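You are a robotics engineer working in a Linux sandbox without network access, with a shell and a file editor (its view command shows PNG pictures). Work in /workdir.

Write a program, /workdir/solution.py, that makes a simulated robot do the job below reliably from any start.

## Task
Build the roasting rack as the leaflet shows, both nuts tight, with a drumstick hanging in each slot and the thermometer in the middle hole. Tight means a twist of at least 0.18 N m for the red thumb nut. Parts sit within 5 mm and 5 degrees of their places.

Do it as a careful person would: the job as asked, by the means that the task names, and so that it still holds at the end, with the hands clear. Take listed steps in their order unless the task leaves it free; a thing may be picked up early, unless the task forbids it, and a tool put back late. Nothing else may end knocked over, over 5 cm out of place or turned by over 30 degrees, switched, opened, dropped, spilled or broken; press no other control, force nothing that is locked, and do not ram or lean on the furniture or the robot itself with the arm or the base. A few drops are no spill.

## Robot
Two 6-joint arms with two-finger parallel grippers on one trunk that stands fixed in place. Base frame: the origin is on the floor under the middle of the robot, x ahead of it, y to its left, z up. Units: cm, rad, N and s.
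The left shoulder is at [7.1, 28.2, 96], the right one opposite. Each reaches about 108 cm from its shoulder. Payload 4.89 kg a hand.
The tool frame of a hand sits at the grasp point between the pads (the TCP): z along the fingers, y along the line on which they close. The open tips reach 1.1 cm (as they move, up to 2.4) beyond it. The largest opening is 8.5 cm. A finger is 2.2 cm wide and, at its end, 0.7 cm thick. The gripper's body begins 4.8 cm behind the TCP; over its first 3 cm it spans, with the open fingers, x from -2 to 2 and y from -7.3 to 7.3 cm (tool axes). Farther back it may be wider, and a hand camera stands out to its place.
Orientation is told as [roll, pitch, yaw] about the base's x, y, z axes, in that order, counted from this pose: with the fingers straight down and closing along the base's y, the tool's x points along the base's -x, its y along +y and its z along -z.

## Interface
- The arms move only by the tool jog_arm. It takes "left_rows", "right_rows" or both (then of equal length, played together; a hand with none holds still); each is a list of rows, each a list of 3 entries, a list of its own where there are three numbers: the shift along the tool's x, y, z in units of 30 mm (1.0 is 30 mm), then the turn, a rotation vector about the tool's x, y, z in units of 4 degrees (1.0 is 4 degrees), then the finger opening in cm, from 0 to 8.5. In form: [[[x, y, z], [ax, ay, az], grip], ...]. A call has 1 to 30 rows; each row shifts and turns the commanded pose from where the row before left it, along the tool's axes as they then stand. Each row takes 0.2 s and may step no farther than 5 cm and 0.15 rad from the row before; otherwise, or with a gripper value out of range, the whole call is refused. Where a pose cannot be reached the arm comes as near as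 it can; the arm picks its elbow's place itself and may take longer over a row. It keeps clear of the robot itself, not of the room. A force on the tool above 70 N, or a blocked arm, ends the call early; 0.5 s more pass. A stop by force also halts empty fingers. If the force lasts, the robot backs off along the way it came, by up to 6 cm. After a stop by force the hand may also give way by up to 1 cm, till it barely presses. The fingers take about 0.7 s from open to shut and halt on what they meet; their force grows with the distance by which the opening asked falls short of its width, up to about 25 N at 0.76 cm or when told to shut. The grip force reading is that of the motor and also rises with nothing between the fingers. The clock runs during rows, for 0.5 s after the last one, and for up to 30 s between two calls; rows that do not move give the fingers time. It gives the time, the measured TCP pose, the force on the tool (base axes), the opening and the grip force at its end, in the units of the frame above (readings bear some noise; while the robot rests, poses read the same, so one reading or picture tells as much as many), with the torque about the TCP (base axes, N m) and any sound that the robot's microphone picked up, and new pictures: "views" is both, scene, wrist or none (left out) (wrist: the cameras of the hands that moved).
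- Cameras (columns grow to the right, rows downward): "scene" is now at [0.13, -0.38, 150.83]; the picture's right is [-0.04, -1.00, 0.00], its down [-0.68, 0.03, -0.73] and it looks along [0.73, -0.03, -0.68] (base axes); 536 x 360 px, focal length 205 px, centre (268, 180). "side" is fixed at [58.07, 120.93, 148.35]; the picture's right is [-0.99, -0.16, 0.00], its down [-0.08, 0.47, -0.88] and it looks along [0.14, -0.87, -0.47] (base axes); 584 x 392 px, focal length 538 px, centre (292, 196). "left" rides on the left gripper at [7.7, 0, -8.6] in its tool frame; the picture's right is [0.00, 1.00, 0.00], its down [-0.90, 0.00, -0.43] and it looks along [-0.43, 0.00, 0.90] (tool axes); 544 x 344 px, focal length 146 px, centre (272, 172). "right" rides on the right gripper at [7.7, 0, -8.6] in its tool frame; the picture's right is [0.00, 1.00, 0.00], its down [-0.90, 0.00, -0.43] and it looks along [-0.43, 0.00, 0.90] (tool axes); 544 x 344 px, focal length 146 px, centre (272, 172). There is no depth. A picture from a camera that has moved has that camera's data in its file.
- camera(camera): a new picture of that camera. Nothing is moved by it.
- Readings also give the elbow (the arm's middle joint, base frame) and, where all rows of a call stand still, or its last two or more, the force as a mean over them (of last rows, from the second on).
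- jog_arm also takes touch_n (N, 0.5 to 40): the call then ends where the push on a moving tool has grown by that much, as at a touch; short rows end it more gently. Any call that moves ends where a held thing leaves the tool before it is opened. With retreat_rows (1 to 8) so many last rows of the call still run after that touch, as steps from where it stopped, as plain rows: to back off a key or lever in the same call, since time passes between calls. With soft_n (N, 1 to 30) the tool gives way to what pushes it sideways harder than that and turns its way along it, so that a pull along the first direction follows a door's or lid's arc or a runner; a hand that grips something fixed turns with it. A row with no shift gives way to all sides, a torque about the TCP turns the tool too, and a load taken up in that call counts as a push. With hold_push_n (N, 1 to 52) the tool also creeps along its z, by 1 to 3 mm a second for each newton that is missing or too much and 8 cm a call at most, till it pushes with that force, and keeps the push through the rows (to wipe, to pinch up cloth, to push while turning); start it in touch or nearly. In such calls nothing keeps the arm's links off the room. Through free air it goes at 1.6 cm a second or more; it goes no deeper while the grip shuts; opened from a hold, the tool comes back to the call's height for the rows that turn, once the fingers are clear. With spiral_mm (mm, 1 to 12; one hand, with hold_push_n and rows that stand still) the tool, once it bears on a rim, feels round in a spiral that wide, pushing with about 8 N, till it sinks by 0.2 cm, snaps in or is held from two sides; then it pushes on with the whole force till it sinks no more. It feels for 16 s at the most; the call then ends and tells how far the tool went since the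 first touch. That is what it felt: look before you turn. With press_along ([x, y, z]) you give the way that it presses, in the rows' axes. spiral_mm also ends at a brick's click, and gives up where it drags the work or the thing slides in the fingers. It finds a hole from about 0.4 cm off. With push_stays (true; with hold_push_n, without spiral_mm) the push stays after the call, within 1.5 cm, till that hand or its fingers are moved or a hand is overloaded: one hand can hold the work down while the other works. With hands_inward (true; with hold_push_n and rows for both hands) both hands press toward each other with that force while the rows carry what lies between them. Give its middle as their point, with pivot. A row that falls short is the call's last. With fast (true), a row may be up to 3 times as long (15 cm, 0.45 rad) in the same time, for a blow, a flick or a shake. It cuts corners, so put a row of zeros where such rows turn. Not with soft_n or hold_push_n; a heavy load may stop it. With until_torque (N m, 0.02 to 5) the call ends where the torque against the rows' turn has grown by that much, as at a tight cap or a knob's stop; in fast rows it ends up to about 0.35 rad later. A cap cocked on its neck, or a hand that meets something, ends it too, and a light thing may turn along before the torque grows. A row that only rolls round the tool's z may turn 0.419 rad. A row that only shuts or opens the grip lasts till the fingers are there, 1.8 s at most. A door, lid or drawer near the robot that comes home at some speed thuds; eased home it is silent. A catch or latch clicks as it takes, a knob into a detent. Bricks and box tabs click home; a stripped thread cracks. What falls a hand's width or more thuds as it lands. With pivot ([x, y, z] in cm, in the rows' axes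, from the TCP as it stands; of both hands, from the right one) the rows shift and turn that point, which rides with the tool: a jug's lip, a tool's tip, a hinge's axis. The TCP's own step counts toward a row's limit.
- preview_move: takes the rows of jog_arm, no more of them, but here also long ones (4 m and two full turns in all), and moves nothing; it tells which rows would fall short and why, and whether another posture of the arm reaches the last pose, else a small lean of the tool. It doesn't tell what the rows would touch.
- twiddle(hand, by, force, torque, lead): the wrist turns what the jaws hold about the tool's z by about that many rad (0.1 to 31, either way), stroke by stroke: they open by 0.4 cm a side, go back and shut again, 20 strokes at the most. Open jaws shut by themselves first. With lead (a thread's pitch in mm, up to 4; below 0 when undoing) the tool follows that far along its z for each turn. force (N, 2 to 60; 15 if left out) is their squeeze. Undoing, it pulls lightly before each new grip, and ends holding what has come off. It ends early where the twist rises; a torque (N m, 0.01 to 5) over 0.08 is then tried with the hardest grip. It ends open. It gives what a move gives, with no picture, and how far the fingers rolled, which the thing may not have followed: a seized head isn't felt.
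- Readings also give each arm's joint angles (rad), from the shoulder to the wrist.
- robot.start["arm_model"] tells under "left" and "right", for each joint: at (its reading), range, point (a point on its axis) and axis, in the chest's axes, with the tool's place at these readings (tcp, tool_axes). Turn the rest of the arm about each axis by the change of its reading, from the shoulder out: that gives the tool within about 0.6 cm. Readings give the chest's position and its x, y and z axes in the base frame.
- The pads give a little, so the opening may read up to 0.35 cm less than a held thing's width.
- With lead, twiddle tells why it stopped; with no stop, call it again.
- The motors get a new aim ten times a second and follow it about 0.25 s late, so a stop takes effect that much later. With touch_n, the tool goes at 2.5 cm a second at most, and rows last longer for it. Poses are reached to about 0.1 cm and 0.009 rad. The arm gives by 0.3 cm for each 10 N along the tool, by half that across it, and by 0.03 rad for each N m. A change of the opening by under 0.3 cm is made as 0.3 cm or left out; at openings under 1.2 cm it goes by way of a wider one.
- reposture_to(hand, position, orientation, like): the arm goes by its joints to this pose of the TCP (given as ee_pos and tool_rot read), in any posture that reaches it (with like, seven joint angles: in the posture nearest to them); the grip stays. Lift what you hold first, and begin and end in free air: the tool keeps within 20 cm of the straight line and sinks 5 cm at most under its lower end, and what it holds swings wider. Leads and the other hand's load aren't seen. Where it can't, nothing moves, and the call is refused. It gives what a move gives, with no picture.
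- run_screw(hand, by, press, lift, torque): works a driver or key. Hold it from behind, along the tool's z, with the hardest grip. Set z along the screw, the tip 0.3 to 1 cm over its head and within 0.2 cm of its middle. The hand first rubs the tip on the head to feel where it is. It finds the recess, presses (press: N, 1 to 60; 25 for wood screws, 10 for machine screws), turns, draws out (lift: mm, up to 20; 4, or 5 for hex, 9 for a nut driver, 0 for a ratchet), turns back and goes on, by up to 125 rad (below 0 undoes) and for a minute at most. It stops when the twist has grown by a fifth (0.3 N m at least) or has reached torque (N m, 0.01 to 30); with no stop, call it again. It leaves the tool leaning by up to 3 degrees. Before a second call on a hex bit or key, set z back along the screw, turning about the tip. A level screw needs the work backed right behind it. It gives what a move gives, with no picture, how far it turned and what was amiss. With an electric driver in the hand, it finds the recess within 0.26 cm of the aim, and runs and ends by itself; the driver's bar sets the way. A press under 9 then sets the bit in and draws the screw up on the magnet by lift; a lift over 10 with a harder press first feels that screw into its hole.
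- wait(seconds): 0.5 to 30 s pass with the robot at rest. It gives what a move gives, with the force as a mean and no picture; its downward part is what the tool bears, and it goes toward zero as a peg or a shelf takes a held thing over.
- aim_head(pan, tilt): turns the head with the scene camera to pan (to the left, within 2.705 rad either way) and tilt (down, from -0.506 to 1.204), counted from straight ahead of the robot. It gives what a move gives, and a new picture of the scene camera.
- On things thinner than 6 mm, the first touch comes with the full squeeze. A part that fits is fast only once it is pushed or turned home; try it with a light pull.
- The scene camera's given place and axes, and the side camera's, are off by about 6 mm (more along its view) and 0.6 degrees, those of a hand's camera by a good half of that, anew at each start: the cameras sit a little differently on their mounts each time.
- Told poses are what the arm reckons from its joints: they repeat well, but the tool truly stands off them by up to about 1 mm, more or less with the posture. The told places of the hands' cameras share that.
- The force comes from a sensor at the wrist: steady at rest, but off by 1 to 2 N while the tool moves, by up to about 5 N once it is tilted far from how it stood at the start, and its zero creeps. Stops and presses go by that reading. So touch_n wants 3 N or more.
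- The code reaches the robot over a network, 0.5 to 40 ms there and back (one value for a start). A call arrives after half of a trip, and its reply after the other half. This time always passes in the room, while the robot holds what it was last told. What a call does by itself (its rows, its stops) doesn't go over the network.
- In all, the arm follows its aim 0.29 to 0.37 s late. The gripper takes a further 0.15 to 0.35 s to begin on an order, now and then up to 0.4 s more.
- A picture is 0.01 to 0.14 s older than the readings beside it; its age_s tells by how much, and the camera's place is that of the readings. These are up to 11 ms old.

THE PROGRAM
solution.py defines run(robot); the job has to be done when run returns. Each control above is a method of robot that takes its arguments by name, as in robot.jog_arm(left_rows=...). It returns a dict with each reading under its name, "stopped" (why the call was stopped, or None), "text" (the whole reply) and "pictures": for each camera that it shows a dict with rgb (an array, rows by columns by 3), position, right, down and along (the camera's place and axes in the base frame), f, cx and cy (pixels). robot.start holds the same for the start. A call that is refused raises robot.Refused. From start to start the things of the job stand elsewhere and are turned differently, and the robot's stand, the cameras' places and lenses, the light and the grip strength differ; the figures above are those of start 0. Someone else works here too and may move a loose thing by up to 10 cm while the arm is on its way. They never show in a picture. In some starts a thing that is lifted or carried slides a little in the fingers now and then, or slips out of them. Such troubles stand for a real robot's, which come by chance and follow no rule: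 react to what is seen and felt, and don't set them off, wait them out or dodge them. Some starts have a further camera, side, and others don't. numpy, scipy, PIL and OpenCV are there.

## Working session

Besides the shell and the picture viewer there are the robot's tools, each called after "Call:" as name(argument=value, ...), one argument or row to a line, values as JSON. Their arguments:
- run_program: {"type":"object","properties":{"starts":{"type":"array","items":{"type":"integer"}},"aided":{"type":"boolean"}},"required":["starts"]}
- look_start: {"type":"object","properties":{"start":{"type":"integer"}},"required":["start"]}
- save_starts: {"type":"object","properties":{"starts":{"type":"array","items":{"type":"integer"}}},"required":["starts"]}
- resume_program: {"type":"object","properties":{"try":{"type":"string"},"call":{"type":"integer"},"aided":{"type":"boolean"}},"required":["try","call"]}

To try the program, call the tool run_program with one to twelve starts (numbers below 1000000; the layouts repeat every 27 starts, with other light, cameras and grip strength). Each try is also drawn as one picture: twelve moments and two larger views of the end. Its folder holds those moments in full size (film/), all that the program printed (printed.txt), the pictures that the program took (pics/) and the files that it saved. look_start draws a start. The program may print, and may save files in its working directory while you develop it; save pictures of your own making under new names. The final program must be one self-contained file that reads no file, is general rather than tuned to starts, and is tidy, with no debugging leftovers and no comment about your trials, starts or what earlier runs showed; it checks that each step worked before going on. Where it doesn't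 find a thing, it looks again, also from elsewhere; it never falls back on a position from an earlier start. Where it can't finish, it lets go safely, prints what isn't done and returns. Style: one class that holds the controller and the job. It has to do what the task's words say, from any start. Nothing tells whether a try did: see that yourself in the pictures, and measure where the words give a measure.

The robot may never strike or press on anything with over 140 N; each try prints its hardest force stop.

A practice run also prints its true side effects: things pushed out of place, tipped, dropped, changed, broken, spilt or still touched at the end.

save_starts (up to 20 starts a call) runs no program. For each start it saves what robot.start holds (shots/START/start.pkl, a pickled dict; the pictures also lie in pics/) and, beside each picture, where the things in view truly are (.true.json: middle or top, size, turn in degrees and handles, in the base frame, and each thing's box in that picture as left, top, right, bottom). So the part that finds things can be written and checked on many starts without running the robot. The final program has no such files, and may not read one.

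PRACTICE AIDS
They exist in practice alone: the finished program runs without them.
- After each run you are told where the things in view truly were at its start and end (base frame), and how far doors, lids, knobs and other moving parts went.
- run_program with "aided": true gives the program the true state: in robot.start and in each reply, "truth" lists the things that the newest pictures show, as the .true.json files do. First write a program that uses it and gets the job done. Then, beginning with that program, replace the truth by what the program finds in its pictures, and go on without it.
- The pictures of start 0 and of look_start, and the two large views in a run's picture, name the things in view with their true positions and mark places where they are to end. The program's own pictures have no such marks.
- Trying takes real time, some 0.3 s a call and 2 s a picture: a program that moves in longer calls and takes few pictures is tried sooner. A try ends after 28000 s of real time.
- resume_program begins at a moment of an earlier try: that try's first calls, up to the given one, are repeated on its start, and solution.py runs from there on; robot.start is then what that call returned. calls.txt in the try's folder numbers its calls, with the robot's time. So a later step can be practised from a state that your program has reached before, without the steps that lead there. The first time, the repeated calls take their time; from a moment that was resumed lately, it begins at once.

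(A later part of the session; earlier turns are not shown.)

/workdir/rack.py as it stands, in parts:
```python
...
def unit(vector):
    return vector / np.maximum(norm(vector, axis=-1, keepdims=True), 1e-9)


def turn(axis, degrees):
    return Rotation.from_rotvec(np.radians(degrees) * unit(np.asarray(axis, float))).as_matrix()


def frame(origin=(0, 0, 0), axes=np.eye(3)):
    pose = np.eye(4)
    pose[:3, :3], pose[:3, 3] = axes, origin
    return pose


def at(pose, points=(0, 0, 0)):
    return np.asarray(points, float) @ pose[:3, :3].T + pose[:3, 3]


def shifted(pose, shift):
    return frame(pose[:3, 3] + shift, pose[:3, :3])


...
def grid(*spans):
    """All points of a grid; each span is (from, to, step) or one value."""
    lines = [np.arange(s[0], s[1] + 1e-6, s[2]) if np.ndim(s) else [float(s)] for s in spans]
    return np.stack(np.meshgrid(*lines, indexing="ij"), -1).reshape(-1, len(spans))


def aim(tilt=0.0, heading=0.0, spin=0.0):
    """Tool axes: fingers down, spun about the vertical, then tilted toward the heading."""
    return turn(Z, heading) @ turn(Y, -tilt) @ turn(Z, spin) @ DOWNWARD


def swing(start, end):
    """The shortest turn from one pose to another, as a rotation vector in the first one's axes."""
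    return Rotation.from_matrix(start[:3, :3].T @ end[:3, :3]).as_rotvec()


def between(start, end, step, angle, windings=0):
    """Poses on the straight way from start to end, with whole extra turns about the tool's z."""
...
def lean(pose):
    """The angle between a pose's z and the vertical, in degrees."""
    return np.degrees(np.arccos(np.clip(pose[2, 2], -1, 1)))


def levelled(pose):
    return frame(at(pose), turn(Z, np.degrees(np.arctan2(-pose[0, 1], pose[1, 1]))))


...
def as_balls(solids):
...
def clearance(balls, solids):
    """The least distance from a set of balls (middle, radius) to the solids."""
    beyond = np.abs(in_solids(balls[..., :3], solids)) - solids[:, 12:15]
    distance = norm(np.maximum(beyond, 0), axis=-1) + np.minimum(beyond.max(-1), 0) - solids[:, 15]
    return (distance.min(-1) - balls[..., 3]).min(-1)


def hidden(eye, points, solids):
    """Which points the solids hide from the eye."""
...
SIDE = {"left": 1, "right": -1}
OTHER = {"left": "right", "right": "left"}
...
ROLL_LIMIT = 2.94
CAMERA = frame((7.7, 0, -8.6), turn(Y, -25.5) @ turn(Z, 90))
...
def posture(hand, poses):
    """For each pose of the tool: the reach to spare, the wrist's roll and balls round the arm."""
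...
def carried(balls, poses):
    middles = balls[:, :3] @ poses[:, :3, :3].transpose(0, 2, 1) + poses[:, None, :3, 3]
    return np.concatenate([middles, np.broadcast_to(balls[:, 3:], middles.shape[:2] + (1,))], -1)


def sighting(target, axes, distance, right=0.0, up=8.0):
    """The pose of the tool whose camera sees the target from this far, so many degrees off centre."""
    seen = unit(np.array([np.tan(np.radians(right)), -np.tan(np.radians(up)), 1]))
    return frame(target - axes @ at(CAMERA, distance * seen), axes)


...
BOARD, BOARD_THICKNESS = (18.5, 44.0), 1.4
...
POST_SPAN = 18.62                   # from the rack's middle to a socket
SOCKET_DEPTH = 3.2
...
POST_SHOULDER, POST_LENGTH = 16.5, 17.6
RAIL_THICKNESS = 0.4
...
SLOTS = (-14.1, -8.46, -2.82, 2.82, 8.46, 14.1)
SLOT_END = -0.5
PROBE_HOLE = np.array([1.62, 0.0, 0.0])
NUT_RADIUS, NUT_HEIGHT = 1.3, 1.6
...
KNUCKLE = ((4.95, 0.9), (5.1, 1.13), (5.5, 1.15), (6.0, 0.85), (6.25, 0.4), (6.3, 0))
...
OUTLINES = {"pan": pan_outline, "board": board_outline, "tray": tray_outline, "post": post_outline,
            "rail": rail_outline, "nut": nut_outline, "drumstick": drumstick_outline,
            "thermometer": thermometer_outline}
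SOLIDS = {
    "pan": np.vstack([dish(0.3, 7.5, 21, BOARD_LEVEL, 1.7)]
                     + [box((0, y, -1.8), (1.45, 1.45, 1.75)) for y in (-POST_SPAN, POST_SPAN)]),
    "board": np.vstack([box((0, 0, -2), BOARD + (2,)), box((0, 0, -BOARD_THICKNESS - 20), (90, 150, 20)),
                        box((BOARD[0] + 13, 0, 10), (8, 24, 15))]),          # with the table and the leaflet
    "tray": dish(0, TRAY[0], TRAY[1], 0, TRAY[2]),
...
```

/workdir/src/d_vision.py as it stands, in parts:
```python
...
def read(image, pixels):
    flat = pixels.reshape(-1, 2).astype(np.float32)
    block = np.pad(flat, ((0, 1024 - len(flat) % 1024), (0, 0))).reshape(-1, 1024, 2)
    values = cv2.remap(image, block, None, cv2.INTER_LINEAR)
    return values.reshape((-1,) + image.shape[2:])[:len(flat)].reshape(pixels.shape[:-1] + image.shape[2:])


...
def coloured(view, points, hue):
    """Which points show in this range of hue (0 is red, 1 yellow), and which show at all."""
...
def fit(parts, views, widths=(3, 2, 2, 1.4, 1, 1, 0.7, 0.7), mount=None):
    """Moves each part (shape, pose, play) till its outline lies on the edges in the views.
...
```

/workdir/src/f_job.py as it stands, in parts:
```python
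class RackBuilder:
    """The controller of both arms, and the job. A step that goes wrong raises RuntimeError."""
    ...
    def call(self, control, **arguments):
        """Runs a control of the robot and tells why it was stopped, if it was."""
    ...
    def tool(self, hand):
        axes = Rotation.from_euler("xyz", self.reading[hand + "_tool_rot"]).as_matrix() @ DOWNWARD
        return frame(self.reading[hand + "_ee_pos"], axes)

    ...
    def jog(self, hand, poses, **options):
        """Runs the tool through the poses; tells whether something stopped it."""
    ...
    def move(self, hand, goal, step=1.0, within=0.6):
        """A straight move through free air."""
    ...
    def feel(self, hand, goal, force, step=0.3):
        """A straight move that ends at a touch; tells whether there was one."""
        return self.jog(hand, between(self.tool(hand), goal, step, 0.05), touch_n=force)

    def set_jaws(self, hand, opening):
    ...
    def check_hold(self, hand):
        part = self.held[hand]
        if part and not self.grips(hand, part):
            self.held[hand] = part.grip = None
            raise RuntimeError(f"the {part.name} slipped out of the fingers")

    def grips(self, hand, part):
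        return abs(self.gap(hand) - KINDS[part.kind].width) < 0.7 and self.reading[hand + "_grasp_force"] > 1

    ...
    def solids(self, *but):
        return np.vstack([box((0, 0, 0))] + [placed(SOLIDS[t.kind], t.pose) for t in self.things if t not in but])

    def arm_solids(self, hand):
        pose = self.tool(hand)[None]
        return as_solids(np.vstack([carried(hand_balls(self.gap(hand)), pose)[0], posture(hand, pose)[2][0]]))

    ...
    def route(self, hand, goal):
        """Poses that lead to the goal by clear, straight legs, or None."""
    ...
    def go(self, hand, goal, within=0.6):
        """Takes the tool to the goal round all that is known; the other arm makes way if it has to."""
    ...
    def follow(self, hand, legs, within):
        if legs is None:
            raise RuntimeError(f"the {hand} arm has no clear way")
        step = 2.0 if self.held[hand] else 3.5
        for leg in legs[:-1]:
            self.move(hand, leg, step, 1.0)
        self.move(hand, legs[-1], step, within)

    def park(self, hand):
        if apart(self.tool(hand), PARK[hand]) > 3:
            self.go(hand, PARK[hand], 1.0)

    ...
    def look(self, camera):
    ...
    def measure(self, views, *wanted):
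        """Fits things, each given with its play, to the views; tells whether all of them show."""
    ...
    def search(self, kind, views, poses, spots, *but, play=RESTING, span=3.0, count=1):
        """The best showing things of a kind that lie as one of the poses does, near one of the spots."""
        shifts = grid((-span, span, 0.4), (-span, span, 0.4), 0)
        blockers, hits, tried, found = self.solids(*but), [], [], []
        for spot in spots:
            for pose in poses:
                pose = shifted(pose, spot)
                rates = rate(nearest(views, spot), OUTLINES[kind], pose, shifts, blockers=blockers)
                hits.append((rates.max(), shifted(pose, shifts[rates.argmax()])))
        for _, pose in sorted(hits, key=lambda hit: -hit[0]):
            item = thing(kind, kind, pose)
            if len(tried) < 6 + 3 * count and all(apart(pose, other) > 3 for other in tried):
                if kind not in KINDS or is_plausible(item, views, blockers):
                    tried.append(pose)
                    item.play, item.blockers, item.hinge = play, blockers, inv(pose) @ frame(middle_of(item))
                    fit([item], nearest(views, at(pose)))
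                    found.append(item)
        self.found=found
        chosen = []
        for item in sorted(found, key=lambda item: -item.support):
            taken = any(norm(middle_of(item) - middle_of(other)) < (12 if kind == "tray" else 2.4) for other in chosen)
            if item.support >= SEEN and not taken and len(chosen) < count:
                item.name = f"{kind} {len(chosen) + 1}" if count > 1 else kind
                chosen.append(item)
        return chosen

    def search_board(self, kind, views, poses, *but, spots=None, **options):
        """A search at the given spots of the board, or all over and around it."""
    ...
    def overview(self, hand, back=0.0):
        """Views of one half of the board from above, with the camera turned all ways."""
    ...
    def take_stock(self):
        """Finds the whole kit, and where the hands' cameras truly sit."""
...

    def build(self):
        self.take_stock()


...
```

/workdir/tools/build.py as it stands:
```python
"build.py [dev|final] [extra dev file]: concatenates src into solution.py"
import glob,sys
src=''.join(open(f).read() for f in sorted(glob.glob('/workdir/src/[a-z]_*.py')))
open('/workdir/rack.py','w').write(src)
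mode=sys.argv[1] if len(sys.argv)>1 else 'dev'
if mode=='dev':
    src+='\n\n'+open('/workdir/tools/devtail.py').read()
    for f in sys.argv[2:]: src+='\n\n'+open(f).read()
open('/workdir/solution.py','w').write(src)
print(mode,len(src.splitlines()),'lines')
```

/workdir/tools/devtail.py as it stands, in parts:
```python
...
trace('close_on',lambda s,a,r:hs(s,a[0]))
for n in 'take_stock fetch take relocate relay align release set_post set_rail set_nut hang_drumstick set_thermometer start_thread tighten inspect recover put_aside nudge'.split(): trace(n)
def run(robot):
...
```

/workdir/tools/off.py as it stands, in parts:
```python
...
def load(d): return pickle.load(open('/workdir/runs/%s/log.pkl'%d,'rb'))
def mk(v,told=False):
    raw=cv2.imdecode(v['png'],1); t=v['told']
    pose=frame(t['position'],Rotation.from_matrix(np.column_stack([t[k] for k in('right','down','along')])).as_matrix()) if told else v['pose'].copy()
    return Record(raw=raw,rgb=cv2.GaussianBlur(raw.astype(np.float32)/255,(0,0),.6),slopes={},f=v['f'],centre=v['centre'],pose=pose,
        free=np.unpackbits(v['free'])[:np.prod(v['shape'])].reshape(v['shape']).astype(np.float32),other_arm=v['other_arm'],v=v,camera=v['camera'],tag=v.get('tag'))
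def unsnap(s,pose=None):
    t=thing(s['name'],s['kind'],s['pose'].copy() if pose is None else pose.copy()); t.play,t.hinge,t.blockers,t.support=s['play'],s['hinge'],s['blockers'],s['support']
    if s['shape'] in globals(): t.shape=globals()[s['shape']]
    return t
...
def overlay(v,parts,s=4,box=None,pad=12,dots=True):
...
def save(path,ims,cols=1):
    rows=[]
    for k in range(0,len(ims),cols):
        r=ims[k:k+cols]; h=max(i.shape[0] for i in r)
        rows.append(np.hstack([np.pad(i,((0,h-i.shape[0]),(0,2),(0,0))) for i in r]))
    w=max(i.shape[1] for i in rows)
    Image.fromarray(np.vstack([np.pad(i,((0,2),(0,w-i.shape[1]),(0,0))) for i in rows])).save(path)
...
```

```bash
cd /workdir; cat > src/e_handling.py <<'E'


def grasp(point, tilt, spin=0, depth=0.0, side=0.0):
    """The tool's pose in a part's axes, with the point so deep and so far aside between the pads."""
    return frame(point, aim(tilt, 0, spin)) @ frame((-side * np.cos(np.radians(spin)), 0, -depth))


def lying(middle, height, pitch=0, step=15):
    """Poses of a part on its side, with the given point of its axis at this height."""
    return [frame(height * Z, turn(Z, a) @ turn(Y, 90 - pitch)) @ frame(-middle * Z) for a in range(0, 360, step)]


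# How each kind of part is handled:
#   width, opening, release   its width in the jaws, and their opening to take it and to let it go
#   lift, repeat              the lift that frees it, and the angle by which it repeats about its z
#   grasps                    the best first
#   stands, hue               where the board holds it, or else the colour to seek it by
#   stowed, fallen, rests     its poses over the board: in the kit, after a fall, and when put aside

KINDS = {
    "post": Record(
        width=1.4, opening=3.8, release=3.0, lift=5.0, repeat=90, middle=8.8 * Z, stands=POST_HOLES, hue=None,
        grasps=[grasp(10.2 * Z, 55)] + [grasp(9.5 * Z, 55, spin, 2.5) for spin in (0, 180)],
        stowed=[frame()], fallen=lying(8.8, 1.0, step=10), rests=lying(8.8, 0.7, step=90)),
    "rail": Record(
        width=4.24, opening=4.8, release=4.8, lift=3.0, repeat=360, middle=0 * Z, stands=[RAIL_REST], hue=None,
        grasps=[grasp((-3.05, 0, 1.25), 40, 180)],
        stowed=[frame()], fallen=[frame(h * Z, turn(Z, a)) for a in range(-30, 31, 3) for h in (1.8, 4)],
        rests=[frame(RAIL_REST[2] * Z)]),
    "nut": Record(
        width=2.55, opening=4.4, release=3.8, lift=3.0, repeat=15, middle=0.8 * Z, stands=None, hue=(-0.2, 0.21),
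        grasps=[grasp(2.65 * Z, 0)] + [grasp(0.8 * Z, tilt, spin, 2.1, 0.35) for tilt in (25, 45) for spin in (0, 180)],
        stowed=[frame()] + lying(0.8, -0.1, step=30),
        fallen=[frame(NUT_HEIGHT * Z, turn(Y, 180))] + lying(0.8, 1.4, step=30), rests=[frame()]),
    "drumstick": Record(
        width=4.2, opening=5.5, release=4.8, lift=4.0, repeat=6, middle=-1.5 * Z, stands=None, hue=(0.18, 0.5),
        grasps=[grasp(-2.3 * Z, tilt, 0, 0.9) for tilt in (70, 76, 82)],
        stowed=lying(0, 2.5, step=180), fallen=lying(-3, 2.4, -7), rests=lying(-3, 2.15, step=90)),
    "thermometer": Record(
        width=4.16, opening=6.0, release=5.0, lift=7.5, repeat=15, middle=0.65 * Z, stands=[PROBE_REST], hue=None,
        grasps=[grasp(0.2 * Z, 35, 0, 2.2, 1.0)],
        stowed=[frame()], fallen=lying(0, 2.1, 16), rests=lying(0, 2.1, 16, step=90)),
}
KIT = (("rail", 1), ("post", 2), ("thermometer", 1), ("drumstick", 6), ("nut", 2))

# How far a pose may be off before a look, along and about its axes.

FIXED = (0, 0, 0, 0, 0, 0)
LEVEL = (1, 1, 0.1, 0, 0, 2)
RESTING = (1, 1, 0.08, 0.4, 0.4, 5)
LOOSE = (1.5, 1.5, 1.5, 12, 12, 12)
IN_HAND = (0.5, 0.15, 0.5, 1, 5, 1)
BUILT = {"pan": (0.3, 0.3, 0.03, 0, 0, 0.3), "post": (0.3, 0.3, 0.05, 0.7, 0.7, 1),
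         "rail": (0.3, 0.3, 0.1, 0.3, 0.5, 0.5)}
MOUNT = (0.4, 0.4, 0.6, 0.4, 0.4, 0.4)

SEEN = 0.25                         # the least support of a thing that is there
MARGIN, ARM_MARGIN = 2.5, 6.0       # kept on the way, to things and between the arms
PARK = {hand: frame((55, 45 * side, 115), aim()) for hand, side in SIDE.items()}
TIGHT = 0.28                        # N m, with some to spare over what the nuts need


def thing(name, kind, pose):
    return Record(name=name, kind=kind, pose=pose, shape=OUTLINES.get(kind), play=FIXED, hinge=frame(),
                  blockers=None, support=0.0, grip=None, seated=False, lost=False)


def middle_of(part):
    return at(part.pose, KINDS[part.kind].middle if part.kind in KINDS else 0 * Z)


def nearest(views, point):
    return sorted(views, key=lambda view: norm(at(view.pose) - point))[:6]


def is_plausible(part, views, solids):
    """Whether a part could be where it seems: clear of other things, and of its own colour."""
    if clearance(np.r_[middle_of(part), 0][None], solids) < 0.3:
        return False
    if not KINDS[part.kind].hue:
        return True
    points = middle_of(part) + 0.5 * np.vstack([np.eye(3), -np.eye(3)])
    views = [view for view in nearest(views, points[0]) if not hidden(at(view.pose), points, solids).any()]
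    tinted, free = np.sum([np.zeros((2, 6))] + [coloured(view, points, KINDS[part.kind].hue) for view in views], (0, 2))
    return tinted > 0.5 * free


def variants(kind, poses):
    """All poses that look the same as these, by the part's symmetry."""
    spins = [frame(axes=turn(Z, a)) for a in range(0, 360, KINDS[kind].repeat)]
    return np.array([pose @ spin for pose in poses for spin in spins])


def apart(a, b):
    """A measure of the way between two poses, in cm."""
    return norm(at(a) - at(b)) + 12 * norm(swing(a, b))


def backed(pose, distance):
    return pose @ frame(-distance * Z)


def straight(hand, start, end, step, angle=0.12):
    """The straight way for this hand, turning the long way round where the wrist's stop demands it."""
    poses = between(start, end, step, angle)
    rolls = posture(hand, np.concatenate([start[None], poses]))[1]
    windings = int(round((rolls[-1] - np.unwrap(rolls)[-1]) / (2 * np.pi)))
    return between(start, end, step, angle, windings) if windings else poses
E
python - <<'E'
p='/workdir/src/f_job.py'; s=open(p).read()
s=s.replace("        self.found=found\n","")
s=s.replace('''            self.held[hand] = part.grip = None
            raise''','''            self.held[hand], part.grip, part.lost = None, None, True
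            raise''')
s=s.replace('''for t in self.things if t not in but])''','''for t in self.things
                                             if t not in but and not t.lost])''')
a=s.index('    def build(self):')
s=s[:a]+'''    def watch(self, hand, points, *but, eyes=()):
        """Brings a hand's camera to where it sees the points well, and from another side than the eyes."""
        middle = np.mean(points, 0)
        poses = np.array([self.tool(hand)] + [sighting(middle, aim(tilt, heading), distance, right)
                          for tilt, heading, distance, right in grid((15, 55, 20), (-90, 90, 15), (17, 38, 7), (-35, 35, 35))])
        poses = poses[self.room(hand, poses, self.opening[hand]) > MARGIN + 0.5]
        solids, costs = np.vstack([self.solids(*but), self.arm_solids(OTHER[hand])]), []
        for pose in poses:
            camera = pose @ CAMERA
            sight, seen = middle - at(camera), at(inv(camera), points)
            framed = (np.abs(seen[:, 0]) < 1.5 * seen[:, 2]) & (np.abs(seen[:, 1] / seen[:, 2] + 0.42) < 0.6)
            alike = [abs(unit(sight[:2]) @ unit((middle - eye)[:2])) ** 2 for eye in eyes]
            costs.append(norm(sight) / 8 + 3 * max(alike, default=0) + 4 * abs(unit(sight)[2] + 0.45)
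                         + 10 * np.mean(hidden(at(camera), points, solids) | ~framed) + apart(pose, self.tool(hand)) / 50)
        for k in np.argsort(costs)[:8]:
            legs = self.route(hand, poses[k])
            if legs is not None:
                return self.follow(hand, legs, 1.0)
        raise RuntimeError(f"the {hand} hand has no place to watch from")

    def find_again(self, part):
        """Looks for a part that is not where it was: first on that side of the board, then all over."""
        how, views, part.lost = KINDS[part.kind], [], True
        hands = sorted(SIDE, key=lambda hand: -SIDE[hand] * (part.pose[1, 3] - self.pan.pose[1, 3]))
        for back in (0, 8):
            for hand in hands:
                views += self.overview(hand, back)
                poses = how.fallen + how.stowed * (how.stands is None)
                for found in self.search_board(part.kind, views, poses, play=LOOSE):
                    part.pose, part.lost = found.pose, False
                    if self.examine(part, LOOSE):
                        if lean(part.pose) < 15 and part.kind == "nut":
                            part.pose = frame(middle_of(part) - how.middle)
                        return
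                    part.lost = True
        raise RuntimeError(f"the {part.name} was not found again")

    def examine(self, part, play):
        """Measures a part from three sides, close by."""
        hand = "left" if part.pose[1, 3] > 0 else "right"
        self.park(OTHER[hand])
        views = []
        for _ in range(3):
            self.watch(hand, middle_of(part) + np.vstack([np.eye(3), -np.eye(3)[:2]]), part,
                       eyes=[at(view.pose) for view in views])
            views.append(self.look(hand))
        return self.measure(views, (part, play))

    # Taking and leaving

    def easiest(self, hand, part, poses, grasp, gap, entry):
        """The easiest way to have this grasp on a part at one of the poses, which it enters or leaves by entry."""
        poses = variants(part.kind, poses)
        tools = poses @ grasp
        outside = tools.copy()
        outside[:, :3, 3] += entry
        rooms = [self.room(hand, stage, gap, part, other_arm=False) for stage in (tools, outside, backed(tools, 5))]
        room = np.min(rooms, 0)
        spare, roll, _ = posture(hand, tools)
        spare = np.minimum(spare, posture(hand, outside)[0])
        cost = (np.maximum(1.5 - room, 0) + 10 * np.maximum(0.15 - room, 0) + np.maximum(2 - spare, 0) / 2
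                + 0.2 * np.abs(roll) + 2 * np.abs(tools[:, 1, 2]) + np.array([lean(pose) for pose in poses]) / 5)
        if self.held[hand]:
            cost += np.array([apart(tool, self.tool(hand)) for tool in outside]) / 10
        cost[room < -0.4] = np.inf
        best = cost.argmin()
        return Record(cost=cost[best] - min(map(lean, poses)) / 5, hand=hand, tool=tools[best], pose=poses[best])

    def ways(self, part, poses, gap, entry, count=None):
        """The easiest way for each hand and grasp."""
        ways = [[self.easiest(hand, part, poses, g, gap, entry) for hand in SIDE] for g in KINDS[part.kind].grasps[:count]]
        for rank, pair in enumerate(ways):
            for way in pair:
                way.cost += 0.25 * rank
        return sum(ways, [])

    def resting_places(self, part):
        """Poses on the board with free room round them, the nearest first."""
        spots = grid((-BOARD[0] + 4, BOARD[0] - 3, 3), (-36, 36, 4), 0) if part.kind != "rail" else [RAIL_REST * (1, 1, 0)]
        poses = [self.board.pose @ shifted(rest, spot) for spot in spots for rest in KINDS[part.kind].rests]
        balls, solids = as_balls(SOLIDS[part.kind]), self.solids(part)
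        free = clearance(carried(balls, np.array([shifted(pose, 2 * Z) for pose in poses])), solids) > 1.7
        poses = [pose for pose, ok in zip(poses, free) if ok]
        return sorted(poses, key=lambda pose: norm(at(pose) - at(part.pose)))

    def plan(self, seat):
        """Which part to take for a seat and how, and where to put it down if it needs a new grasp."""
        how, plans = KINDS[seat.kind], []
        parts = [part for part in self.parts(seat.kind) if not part.seated and not part.lost]
        takes = {part.name: self.ways(part, [part.pose], how.opening, how.lift * Z) for part in parts}
        puts = {part.name: self.ways(part, seat.poses(), how.release, seat.entry, seat.grasps) for part in parts}
        for part in parts:
            plans += [Record(cost=take.cost + put.cost + norm(at(take.pose) - at(put.pose)) / 100,
                             part=part, take=take, stop=None) for take, put in zip(takes[part.name], puts[part.name])]
        if not any(plan.cost < np.inf for plan in plans):
            for part, rest in ((part, rest) for part in parts for rest in self.resting_places(part)):
                stops = self.ways(part, [rest], how.opening, how.lift * Z)
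                onward = min(stop.cost + put.cost for stop, put in zip(stops, puts[part.name]))
                plans += [Record(cost=take.cost + stop.cost + onward + norm(at(take.pose) - at(rest)) / 20,
                                 part=part, take=take, stop=rest) for take, stop in zip(takes[part.name], stops)]
        if not any(plan.cost < np.inf for plan in plans):
            raise RuntimeError(f"no {seat.kind} can be taken to its place")
        return min(plans, key=lambda plan: plan.cost)

    def fetch(self, seat):
        """Takes up a part for a seat, and tells with which hand."""
        for _ in range(8):
            for part in self.parts(seat.kind):
                if part.lost:
                    self.find_again(part)
            plan = self.plan(seat)
            hand = plan.take.hand
            if self.take(hand, plan.part, inv(plan.part.pose) @ plan.take.tool):
                if plan.stop is None:
                    return hand
                self.put_down(hand, plan.stop)
        raise RuntimeError(f"no {seat.kind} could be taken")

    def take(self, hand, part, grasp):
        """Looks twice on the way in, then grips and lifts; tells False if the part was not where expected."""
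        how = KINDS[part.kind]
        self.opening[hand] = how.opening
        for distance, allowed in ((8, 1.5), (4, 0.4)):
            before = middle_of(part)
            self.go(hand, backed(part.pose @ grasp, distance), 0.3)
            view = self.look(hand)
            if not self.measure([view], (part, RESTING)) or not is_plausible(part, [view], self.solids(part)):
                part.lost = True
                return False
            if norm(middle_of(part) - before) > allowed:
                return False
        goal = part.pose @ grasp
        self.move(hand, backed(goal, 3), within=0.15)
        self.feel(hand, goal, 5, 0.5)
        if apart(self.tool(hand), goal) < 0.7:
            self.close_on(hand, part)
        if not self.grips(hand, part):
            self.set_jaws(hand, how.opening)
            self.move(hand, backed(self.tool(hand), 4))
            part.lost = True
            return False
        miss = at(inv(self.tool(hand)), at(goal)) * (1, 0, 1)
        spin = min(variants(part.kind, [frame()]), key=lambda spin: abs((grasp[:3, 1] @ spin[:3, 1]) - 1))
        self.held[hand], part.grip = part, frame(miss) @ inv(grasp) @ spin
        self.move(hand, shifted(self.tool(hand), how.lift * Z), 0.7)
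        return True

    def close_on(self, hand, part):
        """Shuts the jaws: fully on a rigid part, and just firmly enough on a drumstick."""
        if part.kind != "drumstick":
            return self.set_jaws(hand, 0)
        opening = KINDS[part.kind].width - 0.25
        for _ in range(5):
            self.set_jaws(hand, opening + 0.6)
            self.set_jaws(hand, opening)
            force = self.reading[hand + "_grasp_force"]
            if 3.8 < force < 6:
                return
            opening += np.clip((force - 4.8) / 20, -0.2, 0.2)

    def release(self, hand):
        part, self.held[hand] = self.held[hand], None
        part.grip = None
        self.set_jaws(hand, KINDS[part.kind].release)
        self.move(hand, backed(self.tool(hand), 5))

    def tool_for(self, hand, poses, entry):
        """The pose of the tool that has the held part at one of these poses."""
        part = self.held[hand]
        way = self.easiest(hand, part, poses, inv(part.grip), KINDS[part.kind].release, entry)
        if way.cost == np.inf:
            raise RuntimeError(f"the {part.name} cannot be brought to its place as it is held")
        return way.tool

    def put_down(self, hand, rest):
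        part = self.held[hand]
        self.go(hand, shifted(self.tool_for(hand, [rest], 3 * Z), 3 * Z), 0.3)
        self.measure([self.look(hand)], (part, IN_HAND))
        goal = self.tool_for(hand, [rest], 3 * Z)
        self.move(hand, shifted(goal, 1.5 * Z), within=0.3)
        self.feel(hand, shifted(goal, -0.5 * Z), 4, 0.15)
        self.release(hand)
        part.pose = min(variants(part.kind, [rest]), key=lambda pose: apart(pose, part.pose))

    # Fitting a part to its seat

    def align(self, hand, seat, offset):
        """Brings the held part just before its seat, while both hands' cameras see the two together.

        Returns the pose of the tool that has it seated.
        """
        part, other = self.held[hand], OTHER[hand]
        self.go(hand, shifted(self.tool_for(hand, seat.poses(), seat.entry), seat.entry + seat.standoff), 0.3)
        self.opening[other] = 2.0
        self.watch(other, np.vstack([seat.points(), middle_of(part)]), part, *seat.supports,
                   eyes=[at(self.tool(hand) @ CAMERA)])
        for attempt in range(5):
            if not self.measure([self.look(hand), self.look(other)], (part, IN_HAND),
                                *((item, BUILT[item.kind]) for item in seat.supports)):
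                raise RuntimeError(f"the {part.name} or its place does not show")
            goal = shifted(self.tool_for(hand, seat.poses(), seat.entry), offset)
            if attempt and apart(self.tool(hand), shifted(goal, seat.entry)) < 0.25:
                break
            self.move(hand, shifted(goal, seat.entry), 0.5, 0.08)
        self.move(hand, shifted(goal, seat.entry), 0.5, 0.08)
        return goal

    def push_home(self, hand, seat, goal, force, slack):
        """Lowers the held part till it bears; draws it out again unless it came within slack of its seat."""
        self.feel(hand, shifted(goal, -0.3 * Z), force, 0.15)
        if self.tool(hand)[2, 3] - goal[2, 3] > slack:
            self.move(hand, shifted(goal, seat.entry), 0.5)
            raise RuntimeError(f"the {self.held[hand].name} did not go in")

    def set_post(self, hand, seat, goal):
        self.push_home(hand, seat, goal, 10, 1.8)
        self.release(hand)

    def set_rail(self, hand, seat, goal):
        self.push_home(hand, seat, goal, 6, 0.35)
        self.release(hand)

    def set_nut(self, hand, seat, goal):
        self.start_thread(hand, seat, goal)
        self.tighten(hand)

    def start_thread(self, hand, seat, goal):
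        """Sets the nut on its stud and turns it on, then makes sure by a light pull that it has caught."""
        nut = self.held[hand]
        self.call("wait", seconds=0.5)
        free = self.reading[hand + "_wrist_force"][2]
        self.feel(hand, shifted(goal, -0.8 * Z), 4, 0.1)
        rolls = np.linspace(0, ROLL_LIMIT - 0.3 - posture(hand, self.tool(hand)[None])[1][0], 26)[1:]
        self.jog(hand, [nut.pose @ frame(axes=turn(Z, -np.degrees(r))) @ inv(nut.grip) for r in rolls], hold_push_n=4)
        down = self.tool(hand)
        self.jog(hand, between(down, shifted(down, 0.4 * Z), 0.1, 0.1))
        self.call("wait", seconds=0.5)
        if self.reading[hand + "_wrist_force"][2] > free - 1:
            self.move(hand, shifted(down, seat.entry))
            raise RuntimeError(f"the {nut.name} did not catch its thread")
        self.move(hand, down, 0.1, 0.1)

    def tighten(self, hand):
        nut, self.held[hand] = self.held[hand], None
        nut.grip, start = None, self.tool(hand)
        for _ in range(6):
            stopped = self.call("twiddle", hand=hand, by=31, force=15, torque=TIGHT, lead=1.0)
            if stopped:
                break
        nut.pose = shifted(nut.pose, at(self.tool(hand)) - at(start))
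        self.set_jaws(hand, KINDS["nut"].release)
        self.move(hand, frame(at(self.tool(hand)) + 3 * Z - X, self.tool(hand)[:3, :3]))
        if not stopped or "torque asked" not in stopped:
            raise RuntimeError(f"the {nut.name} is not tight")

    def hang_drumstick(self, hand, seat, goal):
        self.feel(hand, shifted(goal, 0.2 * X), 5, 0.3)
        if goal[0, 3] - self.tool(hand)[0, 3] > 0.35:
            self.move(hand, shifted(goal, seat.entry), 0.5)
            raise RuntimeError(f"the {self.held[hand].name} did not go into its slot")
        self.feel(hand, shifted(goal, -1.1 * Z), 3, 0.12)
        self.release(hand)

    def set_thermometer(self, hand, seat, goal):
        self.push_home(hand, seat, goal, 4, 3.5)
        self.release(hand)

    def inspect(self, hand, part, seat):
        """Tells whether the part that was just let go sits in its place."""
        part.pose = min(variants(part.kind, [seat.final()]), key=lambda pose: apart(pose, part.pose))
        if not self.measure([self.look(hand), self.look(OTHER[hand])], (part, (0.4, 0.4, 0.4, 3, 3, 2)),
                            *((item, BUILT[item.kind]) for item in seat.supports)):
            part.lost = True
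            return False
        final = seat.final()
        miss = at(inv(final), middle_of(part)) - KINDS[part.kind].middle
        return norm(miss) < 0.5 and lean(inv(final) @ part.pose) < 6

    def install(self, seat):
        """Gets a part into a seat, going at it anew, a little aside, when something goes wrong."""
        for offset in ((0, 0), (0, 0), (0.15, 0), (-0.15, 0), (0, 0.15), (0, -0.15), (0, 0)):
            try:
                hand = next((hand for hand in SIDE if self.held[hand]), None) or self.fetch(seat)
                part = self.held[hand]
                seat.fit(hand, seat, self.align(hand, seat, np.r_[offset, 0]))
                part.seated = self.inspect(hand, part, seat)
                if part.seated:
                    return
                raise RuntimeError(f"the {part.name} does not sit right")
            except RuntimeError as trouble:
                print(f"{seat.name}: {trouble}")
        raise RuntimeError("it failed again and again")

    # The job

    def seats(self):
        """The places to fill, in the leaflet's order.

        Each tells the part's final pose, the poses to bring it to, the way back out from there,
        the points that have to be seen, the things that bear it, and the step that fits it.
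        """
        pan, rail, posts = self.pan, self.parts("rail")[0], self.parts("post")

        def seat(name, kind, base, fit, supports, entry, poses=(frame(),), final=frame(), points=(0 * Z,),
                 standoff=0 * Z, grasps=None):
            return Record(name=name, kind=kind, fit=fit, supports=supports, entry=entry, standoff=standoff, grasps=grasps,
                          poses=lambda: [base() @ pose for pose in poses], final=lambda: base() @ final,
                          points=lambda: at(base(), points))

        def on(item, point):
            return lambda: frame(at(item.pose, point), levelled(pan.pose)[:3, :3])

        def across_posts():
            right, left = sorted((at(post.pose, (POST_SHOULDER + RAIL_THICKNESS) * Z) for post in posts), key=lambda p: p[1])
            return frame((left + right) / 2, turn(Z, np.degrees(np.arctan2(right[0] - left[0], left[1] - right[1]))))

        for hand, side in reversed(SIDE.items()):
            yield seat(f"the {hand} post", "post", on(pan, (0, side * POST_SPAN, -SOCKET_DEPTH)), self.set_post, [pan],
                       3.9 * Z, points=(3.3 * Z, 4.5 * Z), standoff=0.8 * Z)
        yield seat("the rail", "rail", across_posts, self.set_rail, posts, 1.7 * Z,
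                   points=grid(0, (-POST_SPAN, POST_SPAN, 2 * POST_SPAN), 0), standoff=1.5 * Z)
        for post in sorted(posts, key=lambda post: post.pose[1, 3]):
            yield seat("the nut on " + post.name, "nut", on(post, POST_LENGTH * Z), self.set_nut, [post, rail], 0.8 * Z,
                       [frame(axes=turn(Y, -a)) for a in (0, 1.5, 3, 4.5)], frame(-0.7 * Z), standoff=0.8 * Z, grasps=1)
        for number in (2, 1, 0, 3, 4, 5):
            neck = frame(-KNUCKLE[0][0] * Z)
            yield seat(f"the drumstick in slot {number + 1}", "drumstick", on(rail, (SLOT_END - 0.62, SLOTS[number], 0)),
                       self.hang_drumstick, [rail], -4 * X, [frame(Z, turn(Y, a)) @ neck for a in range(0, 16, 3)], neck,
                       points=(-2 * X, -4 * X + Z), standoff=-X)
        yield seat("the thermometer", "thermometer", on(rail, PROBE_HOLE), self.set_thermometer, [rail], 7.4 * Z,
                   points=(0.2 * Z, 2 * Z), standoff=1.2 * Z)

    def build(self):
        self.take_stock()
        for seat in self.seats():
            self.install(seat)
        for hand in SIDE:
            self.park(hand)


def run(robot):
    RackBuilder(robot).build()
'''
open(p,'w').write(s)
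p='/workdir/tools/devtail.py'; s=open(p).read()
s=s.replace("take_stock fetch take relocate relay align release set_post set_rail set_nut hang_drumstick set_thermometer start_thread tighten inspect recover put_aside nudge","take_stock install take find_again put_down align release start_thread tighten inspect recover put_aside nudge")
open(p,'w').write(s)
E
python tools/build.py && python -c "import solution"
```

```text
dev 1400 lines
```

Call:
run_program(
  starts=[3],
  aided=true,
)

```text
start 3: the program ran to its end; ended at 314 s after 258 calls; force stops 0; side effects: leg rail is still touched; picture: runs/022_start3/film.png
truly, at the start (base frame, cm): rack post middle [70.5, 44.5, 84.6], turned -90.0 degrees; rack post middle [70.5, 37.5, 84.6], turned -90.0 degrees; slotted rail middle [97.0, 6.0, 77.0], turned -90.0 degrees; spiced drumstick middle [87.0, 46.0, 77.9], turned -90.0 degrees; spiced drumstick middle [87.0, 39.4, 77.9], turned -90.0 degrees; spiced drumstick middle [87.0, 32.8, 77.9], turned -90.0 degrees; spiced drumstick middle [87.0, -20.8, 77.9], turned -90.0 degrees; spiced drumstick middle [87.0, -27.4, 77.9], turned -90.0 degrees; spiced drumstick middle [87.0, -34.0, 77.9], turned -90.0 degrees; oven thermometer middle [70.5, -32.5, 80.1], turned -90.0 degrees; red thumb nut middle [73.8, -9.7, 76.2], turned 166.0 degrees; red thumb nut middle [66.4, -9.8, 76.2], turned 142.0 degrees; ribbed meat tray middle [87.0, 39.4, 76.3], turned -90.0 degrees; ribbed meat tray middle [87.0, -27.4, 76.3], turned -90.0 degrees
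truly, at the end (base frame, cm): rack post middle [84.1, 24.6, 84.6], turned -90.0 degrees; rack post middle [84.1, -12.6, 84.6], turned -90.0 degrees; slotted rail middle [83.6, 6.2, 95.5], turned -89.0 degrees; spiced drumstick middle [87.0, 46.0, 77.9], turned -90.0 degrees; spiced drumstick middle [87.0, 39.4, 77.9], turned -90.0 degrees; spiced drumstick middle [87.0, 32.8, 77.9], turned -90.0 degrees; spiced drumstick middle [87.0, -20.8, 77.9], turned -90.0 degrees; spiced drumstick middle [87.0, -27.4, 77.9], turned -90.0 degrees; spiced drumstick middle [87.0, -34.0, 77.9], turned -90.0 degrees; oven thermometer middle [70.5, -32.5, 80.1], turned -90.0 degrees; red thumb nut middle [73.8, -9.7, 76.2], turned 166.0 degrees; red thumb nut middle [66.4, -9.8, 76.2], turned 142.0 degrees; drip pan middle [84.4, 6.0, 77.2], turned -90.0 degrees; white prep board middle [83.0, 6.0, 78.4], turned -90.0 degrees; ribbed meat tray middle [87.0, -27.4, 76.3], turned -90.0 degrees; rack leaflet middle [116.5, 6.7, 87.3], turned -95.0 degrees
the right post: the post 1 did not go in
the rail: the rail or its place does not show
the rail: the rail or its place does not show
the rail: the rail or its place does not show
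the rail: the rail or its place does not show
the rail: the rail or its place does not show
the rail: the rail or its place does not show
the rail: the rail or its place does not show
Traceback (most recent call last):
  File "solution.py", line 1393, in run
    try: (globals().get('dev_main') or RackBuilder.build)(job)
         ~~~~~~~~~~~~~~~~~~~~~~~~~~~~~~~~~~~~~~~~~~~~~~~~^^^^^
  File "solution.py", line 1309, in build
    self.install(seat)
    ~~~~~~~~~~~~^^^^^^
  File "solution.py", line 1374, in g
    try: r=f(self,*a,**k)
           ~^^^^^^^^^^^^^
  File "solution.py", line 1265, in install
    raise RuntimeError("it failed again and again")
RuntimeError: it failed again and again

real 360 s, robot 314 s, views 65
 279.8     !!! the rail or its place does not show
 291.2     !!! the rail or its place does not show
 296.1     !!! the rail or its place does not show
 300.6     !!! the rail or its place does not show
 305.1     !!! the rail or its place does not show
 309.6     !!! the rail or its place does not show
 314.1     !!! the rail or its place does not show
 314.1   !!! it failed again and again
```

```bash
cd /workdir; sed -n '/install/,$p' runs/022_start3/dev.txt | head -75 | cut -c1-175 | sed 's/  */ /g'
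```

```text
 66.9 #46 install the right post
 66.9 #46 take left post 1
 82.9 M8 post 1 sup 0.52 at [71.22 37.39 84.58] lean 0.2 ERR [ 0.72 -0.11 -0.02] tilt 0 yaw -90.0 moved 0.69
 85.3 M9 post 1 sup 0.58 at [70.93 37.45 84.66] lean 0.2 ERR [ 0.43 -0.05 0.06] tilt 0 yaw -90.0 moved 0.30
 86.2 #53 feel left
 88.3 -> False short [-0.06 0. 0.01] p [70.99, 37.44, 86.05] F [1.5, 1.2, -0.5] T [-0.07, -0.01, -0.17] gap 3.82/0.1
 88.3 #54 close_on left post 1
 90.9 -> p [70.99, 37.44, 86.06] F [1.4, 1.1, -0.6] T [-0.07, -0.03, -0.17] gap 1.36/44.5
 93.2 #57 align left the right post
 107.0 M10 post 1 sup 0.43 at [ 83.87 -12.76 89.11] lean 0.3 ERR [ 0.07 -0.06 0.01] tilt 0 yaw -90.0 moved 0.43
 107.0 M10 pan sup 0.55 at [84.01 5.98 77.09] lean 0.0 ERR [-0.49 -0.02 -0.11] tilt 0 yaw -90.0 moved 0.47
 112.1 M11 post 1 sup 0.45 at [ 84.24 -12.66 88.3 ] lean 1.4 ERR [ 0.04 -0.06 -0.1 ] tilt 1 yaw -88.0 moved 0.19
 112.1 M11 pan sup 0.61 at [84.53 5.96 77.06] lean 0.0 ERR [ 0.03 -0.04 -0.14] tilt 0 yaw -90.0 moved 0.52
 118.0 M12 post 1 sup 0.45 at [ 84.34 -12.64 88.27] lean 0.8 ERR [ 0.04 -0.04 -0.23] tilt 0 yaw -88.0 moved 0.10
 118.0 M12 pan sup 0.63 at [84.6 5.96 77.05] lean 0.0 ERR [ 0.1 -0.04 -0.15] tilt 0 yaw -90.0 moved 0.06
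 123.8 M13 post 1 sup 0.48 at [ 84.35 -12.61 88.46] lean 0.1 ERR [ 0.05 -0.01 -0.14] tilt 1 yaw -88.0 moved 0.05
 123.8 M13 pan sup 0.65 at [84.59 5.98 77.04] lean 0.0 ERR [ 0.09 -0.02 -0.16] tilt 0 yaw -90.0 moved 0.02
 127.5 #91 feel left
 127.5 #92 jog_arm STOP stopped in row 13 (left hand): the force on the tool changed by as much as was asked; the commanded pose now l
 130.7 -> True short [ 0.01 0. -3.16] p [84.8, -12.59, 88.91] F [2.3, 0.5, 0.3] T [-0.13, -0.04, -0.2] gap 1.36/44.6
 132.0 #93 align left the right post
 137.4 M14 post 1 sup 0.46 at [ 84.32 -12.64 89.19] lean 0.5 ERR [ 0.02 -0.04 -0.11] tilt 1 yaw -87.0 moved 0.13
 137.4 M14 pan sup 0.67 at [84.59 5.97 77.11] lean 0.0 ERR [ 0.09 -0.03 -0.09] tilt 0 yaw -90.0 moved 0.06
 143.5 M15 post 1 sup 0.42 at [ 84.23 -12.56 88.38] lean 0.4 ERR [ 0.03 -0.06 -0.12] tilt 0 yaw -91.0 moved 0.04
 143.5 M15 pan sup 0.74 at [84.58 5.96 77.1 ] lean 0.0 ERR [ 0.08 -0.04 -0.1 ] tilt 0 yaw -90.0 moved 0.01
 146.6 M16 post 1 sup 0.40 at [ 84.24 -12.64 88.45] lean 0.3 ERR [-0.06 -0.04 -0.15] tilt 1 yaw -92.0 moved 0.04
 146.6 M16 pan sup 0.71 at [84.57 5.97 77.11] lean 0.0 ERR [ 0.07 -0.03 -0.09] tilt 0 yaw -90.0 moved 0.01
 150.3 #116 feel left
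 156.8 -> False short [ 0.13 -0.03 -0.28] p [84.63, -12.63, 86.06] F [0.6, 1.6, 3.6] T [-0.07, -0.2, -0.13] gap 1.36/44.7
 156.8 #117 release left
 161.7 #120 inspect left post 1 the right post
 163.8 M17 post 1 sup 0.49 at [ 84.08 -12.62 84.44] lean 0.5 ERR [-0.02 -0.02 -0.16] tilt 0 yaw -90.0 moved 0.25
 163.8 M17 pan sup 0.72 at [84.49 5.98 77.12] lean 0.0 ERR [-0.01 -0.02 -0.08] tilt 0 yaw -90.0 moved 0.08
 163.8 #124 install the left post
 163.8 #124 take left post 2
 170.5 M18 post 2 sup 0.47 at [70.71 44.49 84.49] lean 0.1 ERR [ 0.21 -0.01 -0.11] tilt 0 yaw -90.0 moved 0.26
 172.8 M19 post 2 sup 0.49 at [70.81 44.52 84.58] lean 0.2 ERR [ 0.31 0.02 -0.02] tilt 0 yaw -90.0 moved 0.13
 173.7 #132 feel left
 175.8 -> False short [0.01 0.03 0.04] p [70.81, 44.49, 85.94] F [1.8, 1.0, -0.7] T [-0.07, -0.01, -0.13] gap 3.82/0.1
 175.8 #133 close_on left post 2
 178.3 -> p [70.81, 44.49, 85.95] F [1.8, 1.0, -0.5] T [-0.03, 0.02, -0.1] gap 1.36/44.8
 180.7 #136 align left the left post
 192.3 M20 post 2 sup 0.43 at [84.03 24.62 89.1 ] lean 1.5 ERR [ 0.03 0.02 -0.1 ] tilt 0 yaw -90.0 moved 0.47
 192.3 M20 pan sup 0.73 at [84.4 5.95 77.11] lean 0.0 ERR [-0.1 -0.05 -0.09] tilt 0 yaw -90.0 moved 0.10
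 198.4 M21 post 2 sup 0.43 at [84.19 24.62 88.49] lean 1.3 ERR [ 0.09 0.02 -0.11] tilt 1 yaw -90.0 moved 0.20
 198.4 M21 pan sup 0.71 at [84.43 5.96 77.12] lean 0.0 ERR [-0.07 -0.04 -0.08] tilt 0 yaw -90.0 moved 0.03
 204.2 M22 post 2 sup 0.46 at [84.31 24.63 88.47] lean 0.5 ERR [ 0.11 -0.07 -0.03] tilt 0 yaw -90.0 moved 0.07
 204.2 M22 pan sup 0.72 at [84.4 5.94 77.1 ] lean 0.0 ERR [-0.1 -0.06 -0.1 ] tilt 0 yaw -90.0 moved 0.04
 210.0 M23 post 2 sup 0.44 at [84.18 24.49 88.34] lean 0.5 ERR [ 0.08 -0.01 -0.06] tilt 1 yaw -90.0 moved 0.05
 210.0 M23 pan sup 0.71 at [84.44 5.93 77.1 ] lean 0.0 ERR [-0.06 -0.07 -0.1 ] tilt 0 yaw -90.0 moved 0.04
 216.1 M24 post 2 sup 0.42 at [84.3 24.59 88.36] lean 0.1 ERR [ 0.1 -0.11 -0.14] tilt 0 yaw -90.0 moved 0.10
 216.1 M24 pan sup 0.71 at [84.43 5.92 77.12] lean 0.0 ERR [-0.07 -0.08 -0.08] tilt 0 yaw -90.0 moved 0.02
 223.4 #184 feel left
 229.9 -> False short [ 0.04 0.05 -0.27] p [84.4, 24.56, 85.94] F [1.9, 1.7, 3.0] T [-0.06, 0.0, -0.15] gap 1.36/44.6
 229.9 #185 release left
 234.4 #188 inspect left post 2 the left post
 236.5 M25 post 2 sup 0.43 at [84.11 24.55 84.34] lean 0.5 ERR [ 0.01 -0.05 -0.26] tilt 0 yaw -90.0 moved 0.19
 236.5 M25 pan sup 0.75 at [84.35 5.94 77.08] lean 0.0 ERR [-0.05 -0.06 -0.12] tilt 0 yaw -90.0 moved 0.09
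 236.5 #192 install the rail
 236.5 #192 take left rail
 252.2 M26 rail sup 0.47 at [97.14 5.94 76.94] lean 1.3 ERR [ 0.14 -0.06 -0.06] tilt 0 yaw -90.0 moved 0.08
 254.5 M27 rail sup 0.50 at [97.12 5.95 76.95] lean 1.5 ERR [ 0.12 -0.05 -0.05] tilt 0 yaw -90.0 moved 0.03
 255.5 #203 feel left
 257.5 -> False short [-0.05 -0. -0.14] p [94.28, 5.95, 78.62] F [0.2, 1.4, 1.5] T [-0.12, 0.06, -0.11] gap 4.84/0.1
 257.5 #204 close_on left rail
 260.7 -> p [94.27, 5.96, 78.51] F [2.0, 0.7, 0.1] T [-0.09, 0.11, -0.06] gap 4.25/44.2
 262.4 #207 align left the rail
 274.1 M28 rail sup 0.30 at [84.02 5.98 95.49] lean 0.1 ERR [ 0.02 -0.02 -0.11] tilt 1 yaw -90.0 moved 0.06
 274.1 M28 post 1 sup 0.48 at [ 83.95 -12.78 84.5 ] lean 0.1 ERR [-0.15 -0.18 -0.1 ] tilt 0 yaw -90.0 moved 0.22
 274.1 M28 post 2 sup 0.37 at [83.76 24.57 84.34] lean 1.9 ERR [-0.34 -0.03 -0.26] tilt 0 yaw -90.0 moved 0.13
 279.8 M29 rail sup 0.31 at [83.6 5.92 94.03] lean 1.6 ERR [ 0. 0.02 -0.07] tilt 1 yaw -89.0 moved 0.04
 279.8 M29 post 1 sup 0.00 at [ 83.95 -12.78 84.5 ] lean 0.1 ERR [-0.15 -0.18 -0.1 ] tilt 0 yaw -90.0 moved 0.00
 279.8 M29 post 2 sup 0.00 at [83.76 24.57 84.34] lean 1.9 ERR [-0.34 -0.03 -0.26] tilt 0 yaw -90.0 moved 0.00
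 279.8 !!! the rail or its place does not show
 279.8 #221 align left the rail
```

```bash
cd /workdir; cat > tools/mv.py <<'E'
"mv.py run size M.. [full] [nodots] [only=k]: overlays of logged measurements into v/a.png"
exec(open('/workdir/tools/off.py').read())
L=load(sys.argv[1]); ims=[]; o=[a for a in sys.argv[3:] if not a.isdigit()]; n=0
only=[int(a[5:]) for a in o if a.startswith('only=')]
for m in [a for a in sys.argv[3:] if a.isdigit()]:
    e=L['log'][int(m)]; P=[unsnap(s) for k,s in enumerate(e['after']) if not only or k in only]; n=max(n,len(e['views']))
    for i in e['views']: ims.append(overlay(mk(L['views'][i]),P,int(sys.argv[2]),(0,0,544,344) if 'full' in o else None,dots='nodots' not in o))
save('/workdir/v/a.png',ims,max(1,1150//int(sys.argv[2])))
E
python tools/mv.py 022_start3 544 10 28 29 full
```

```text
(no output)
```

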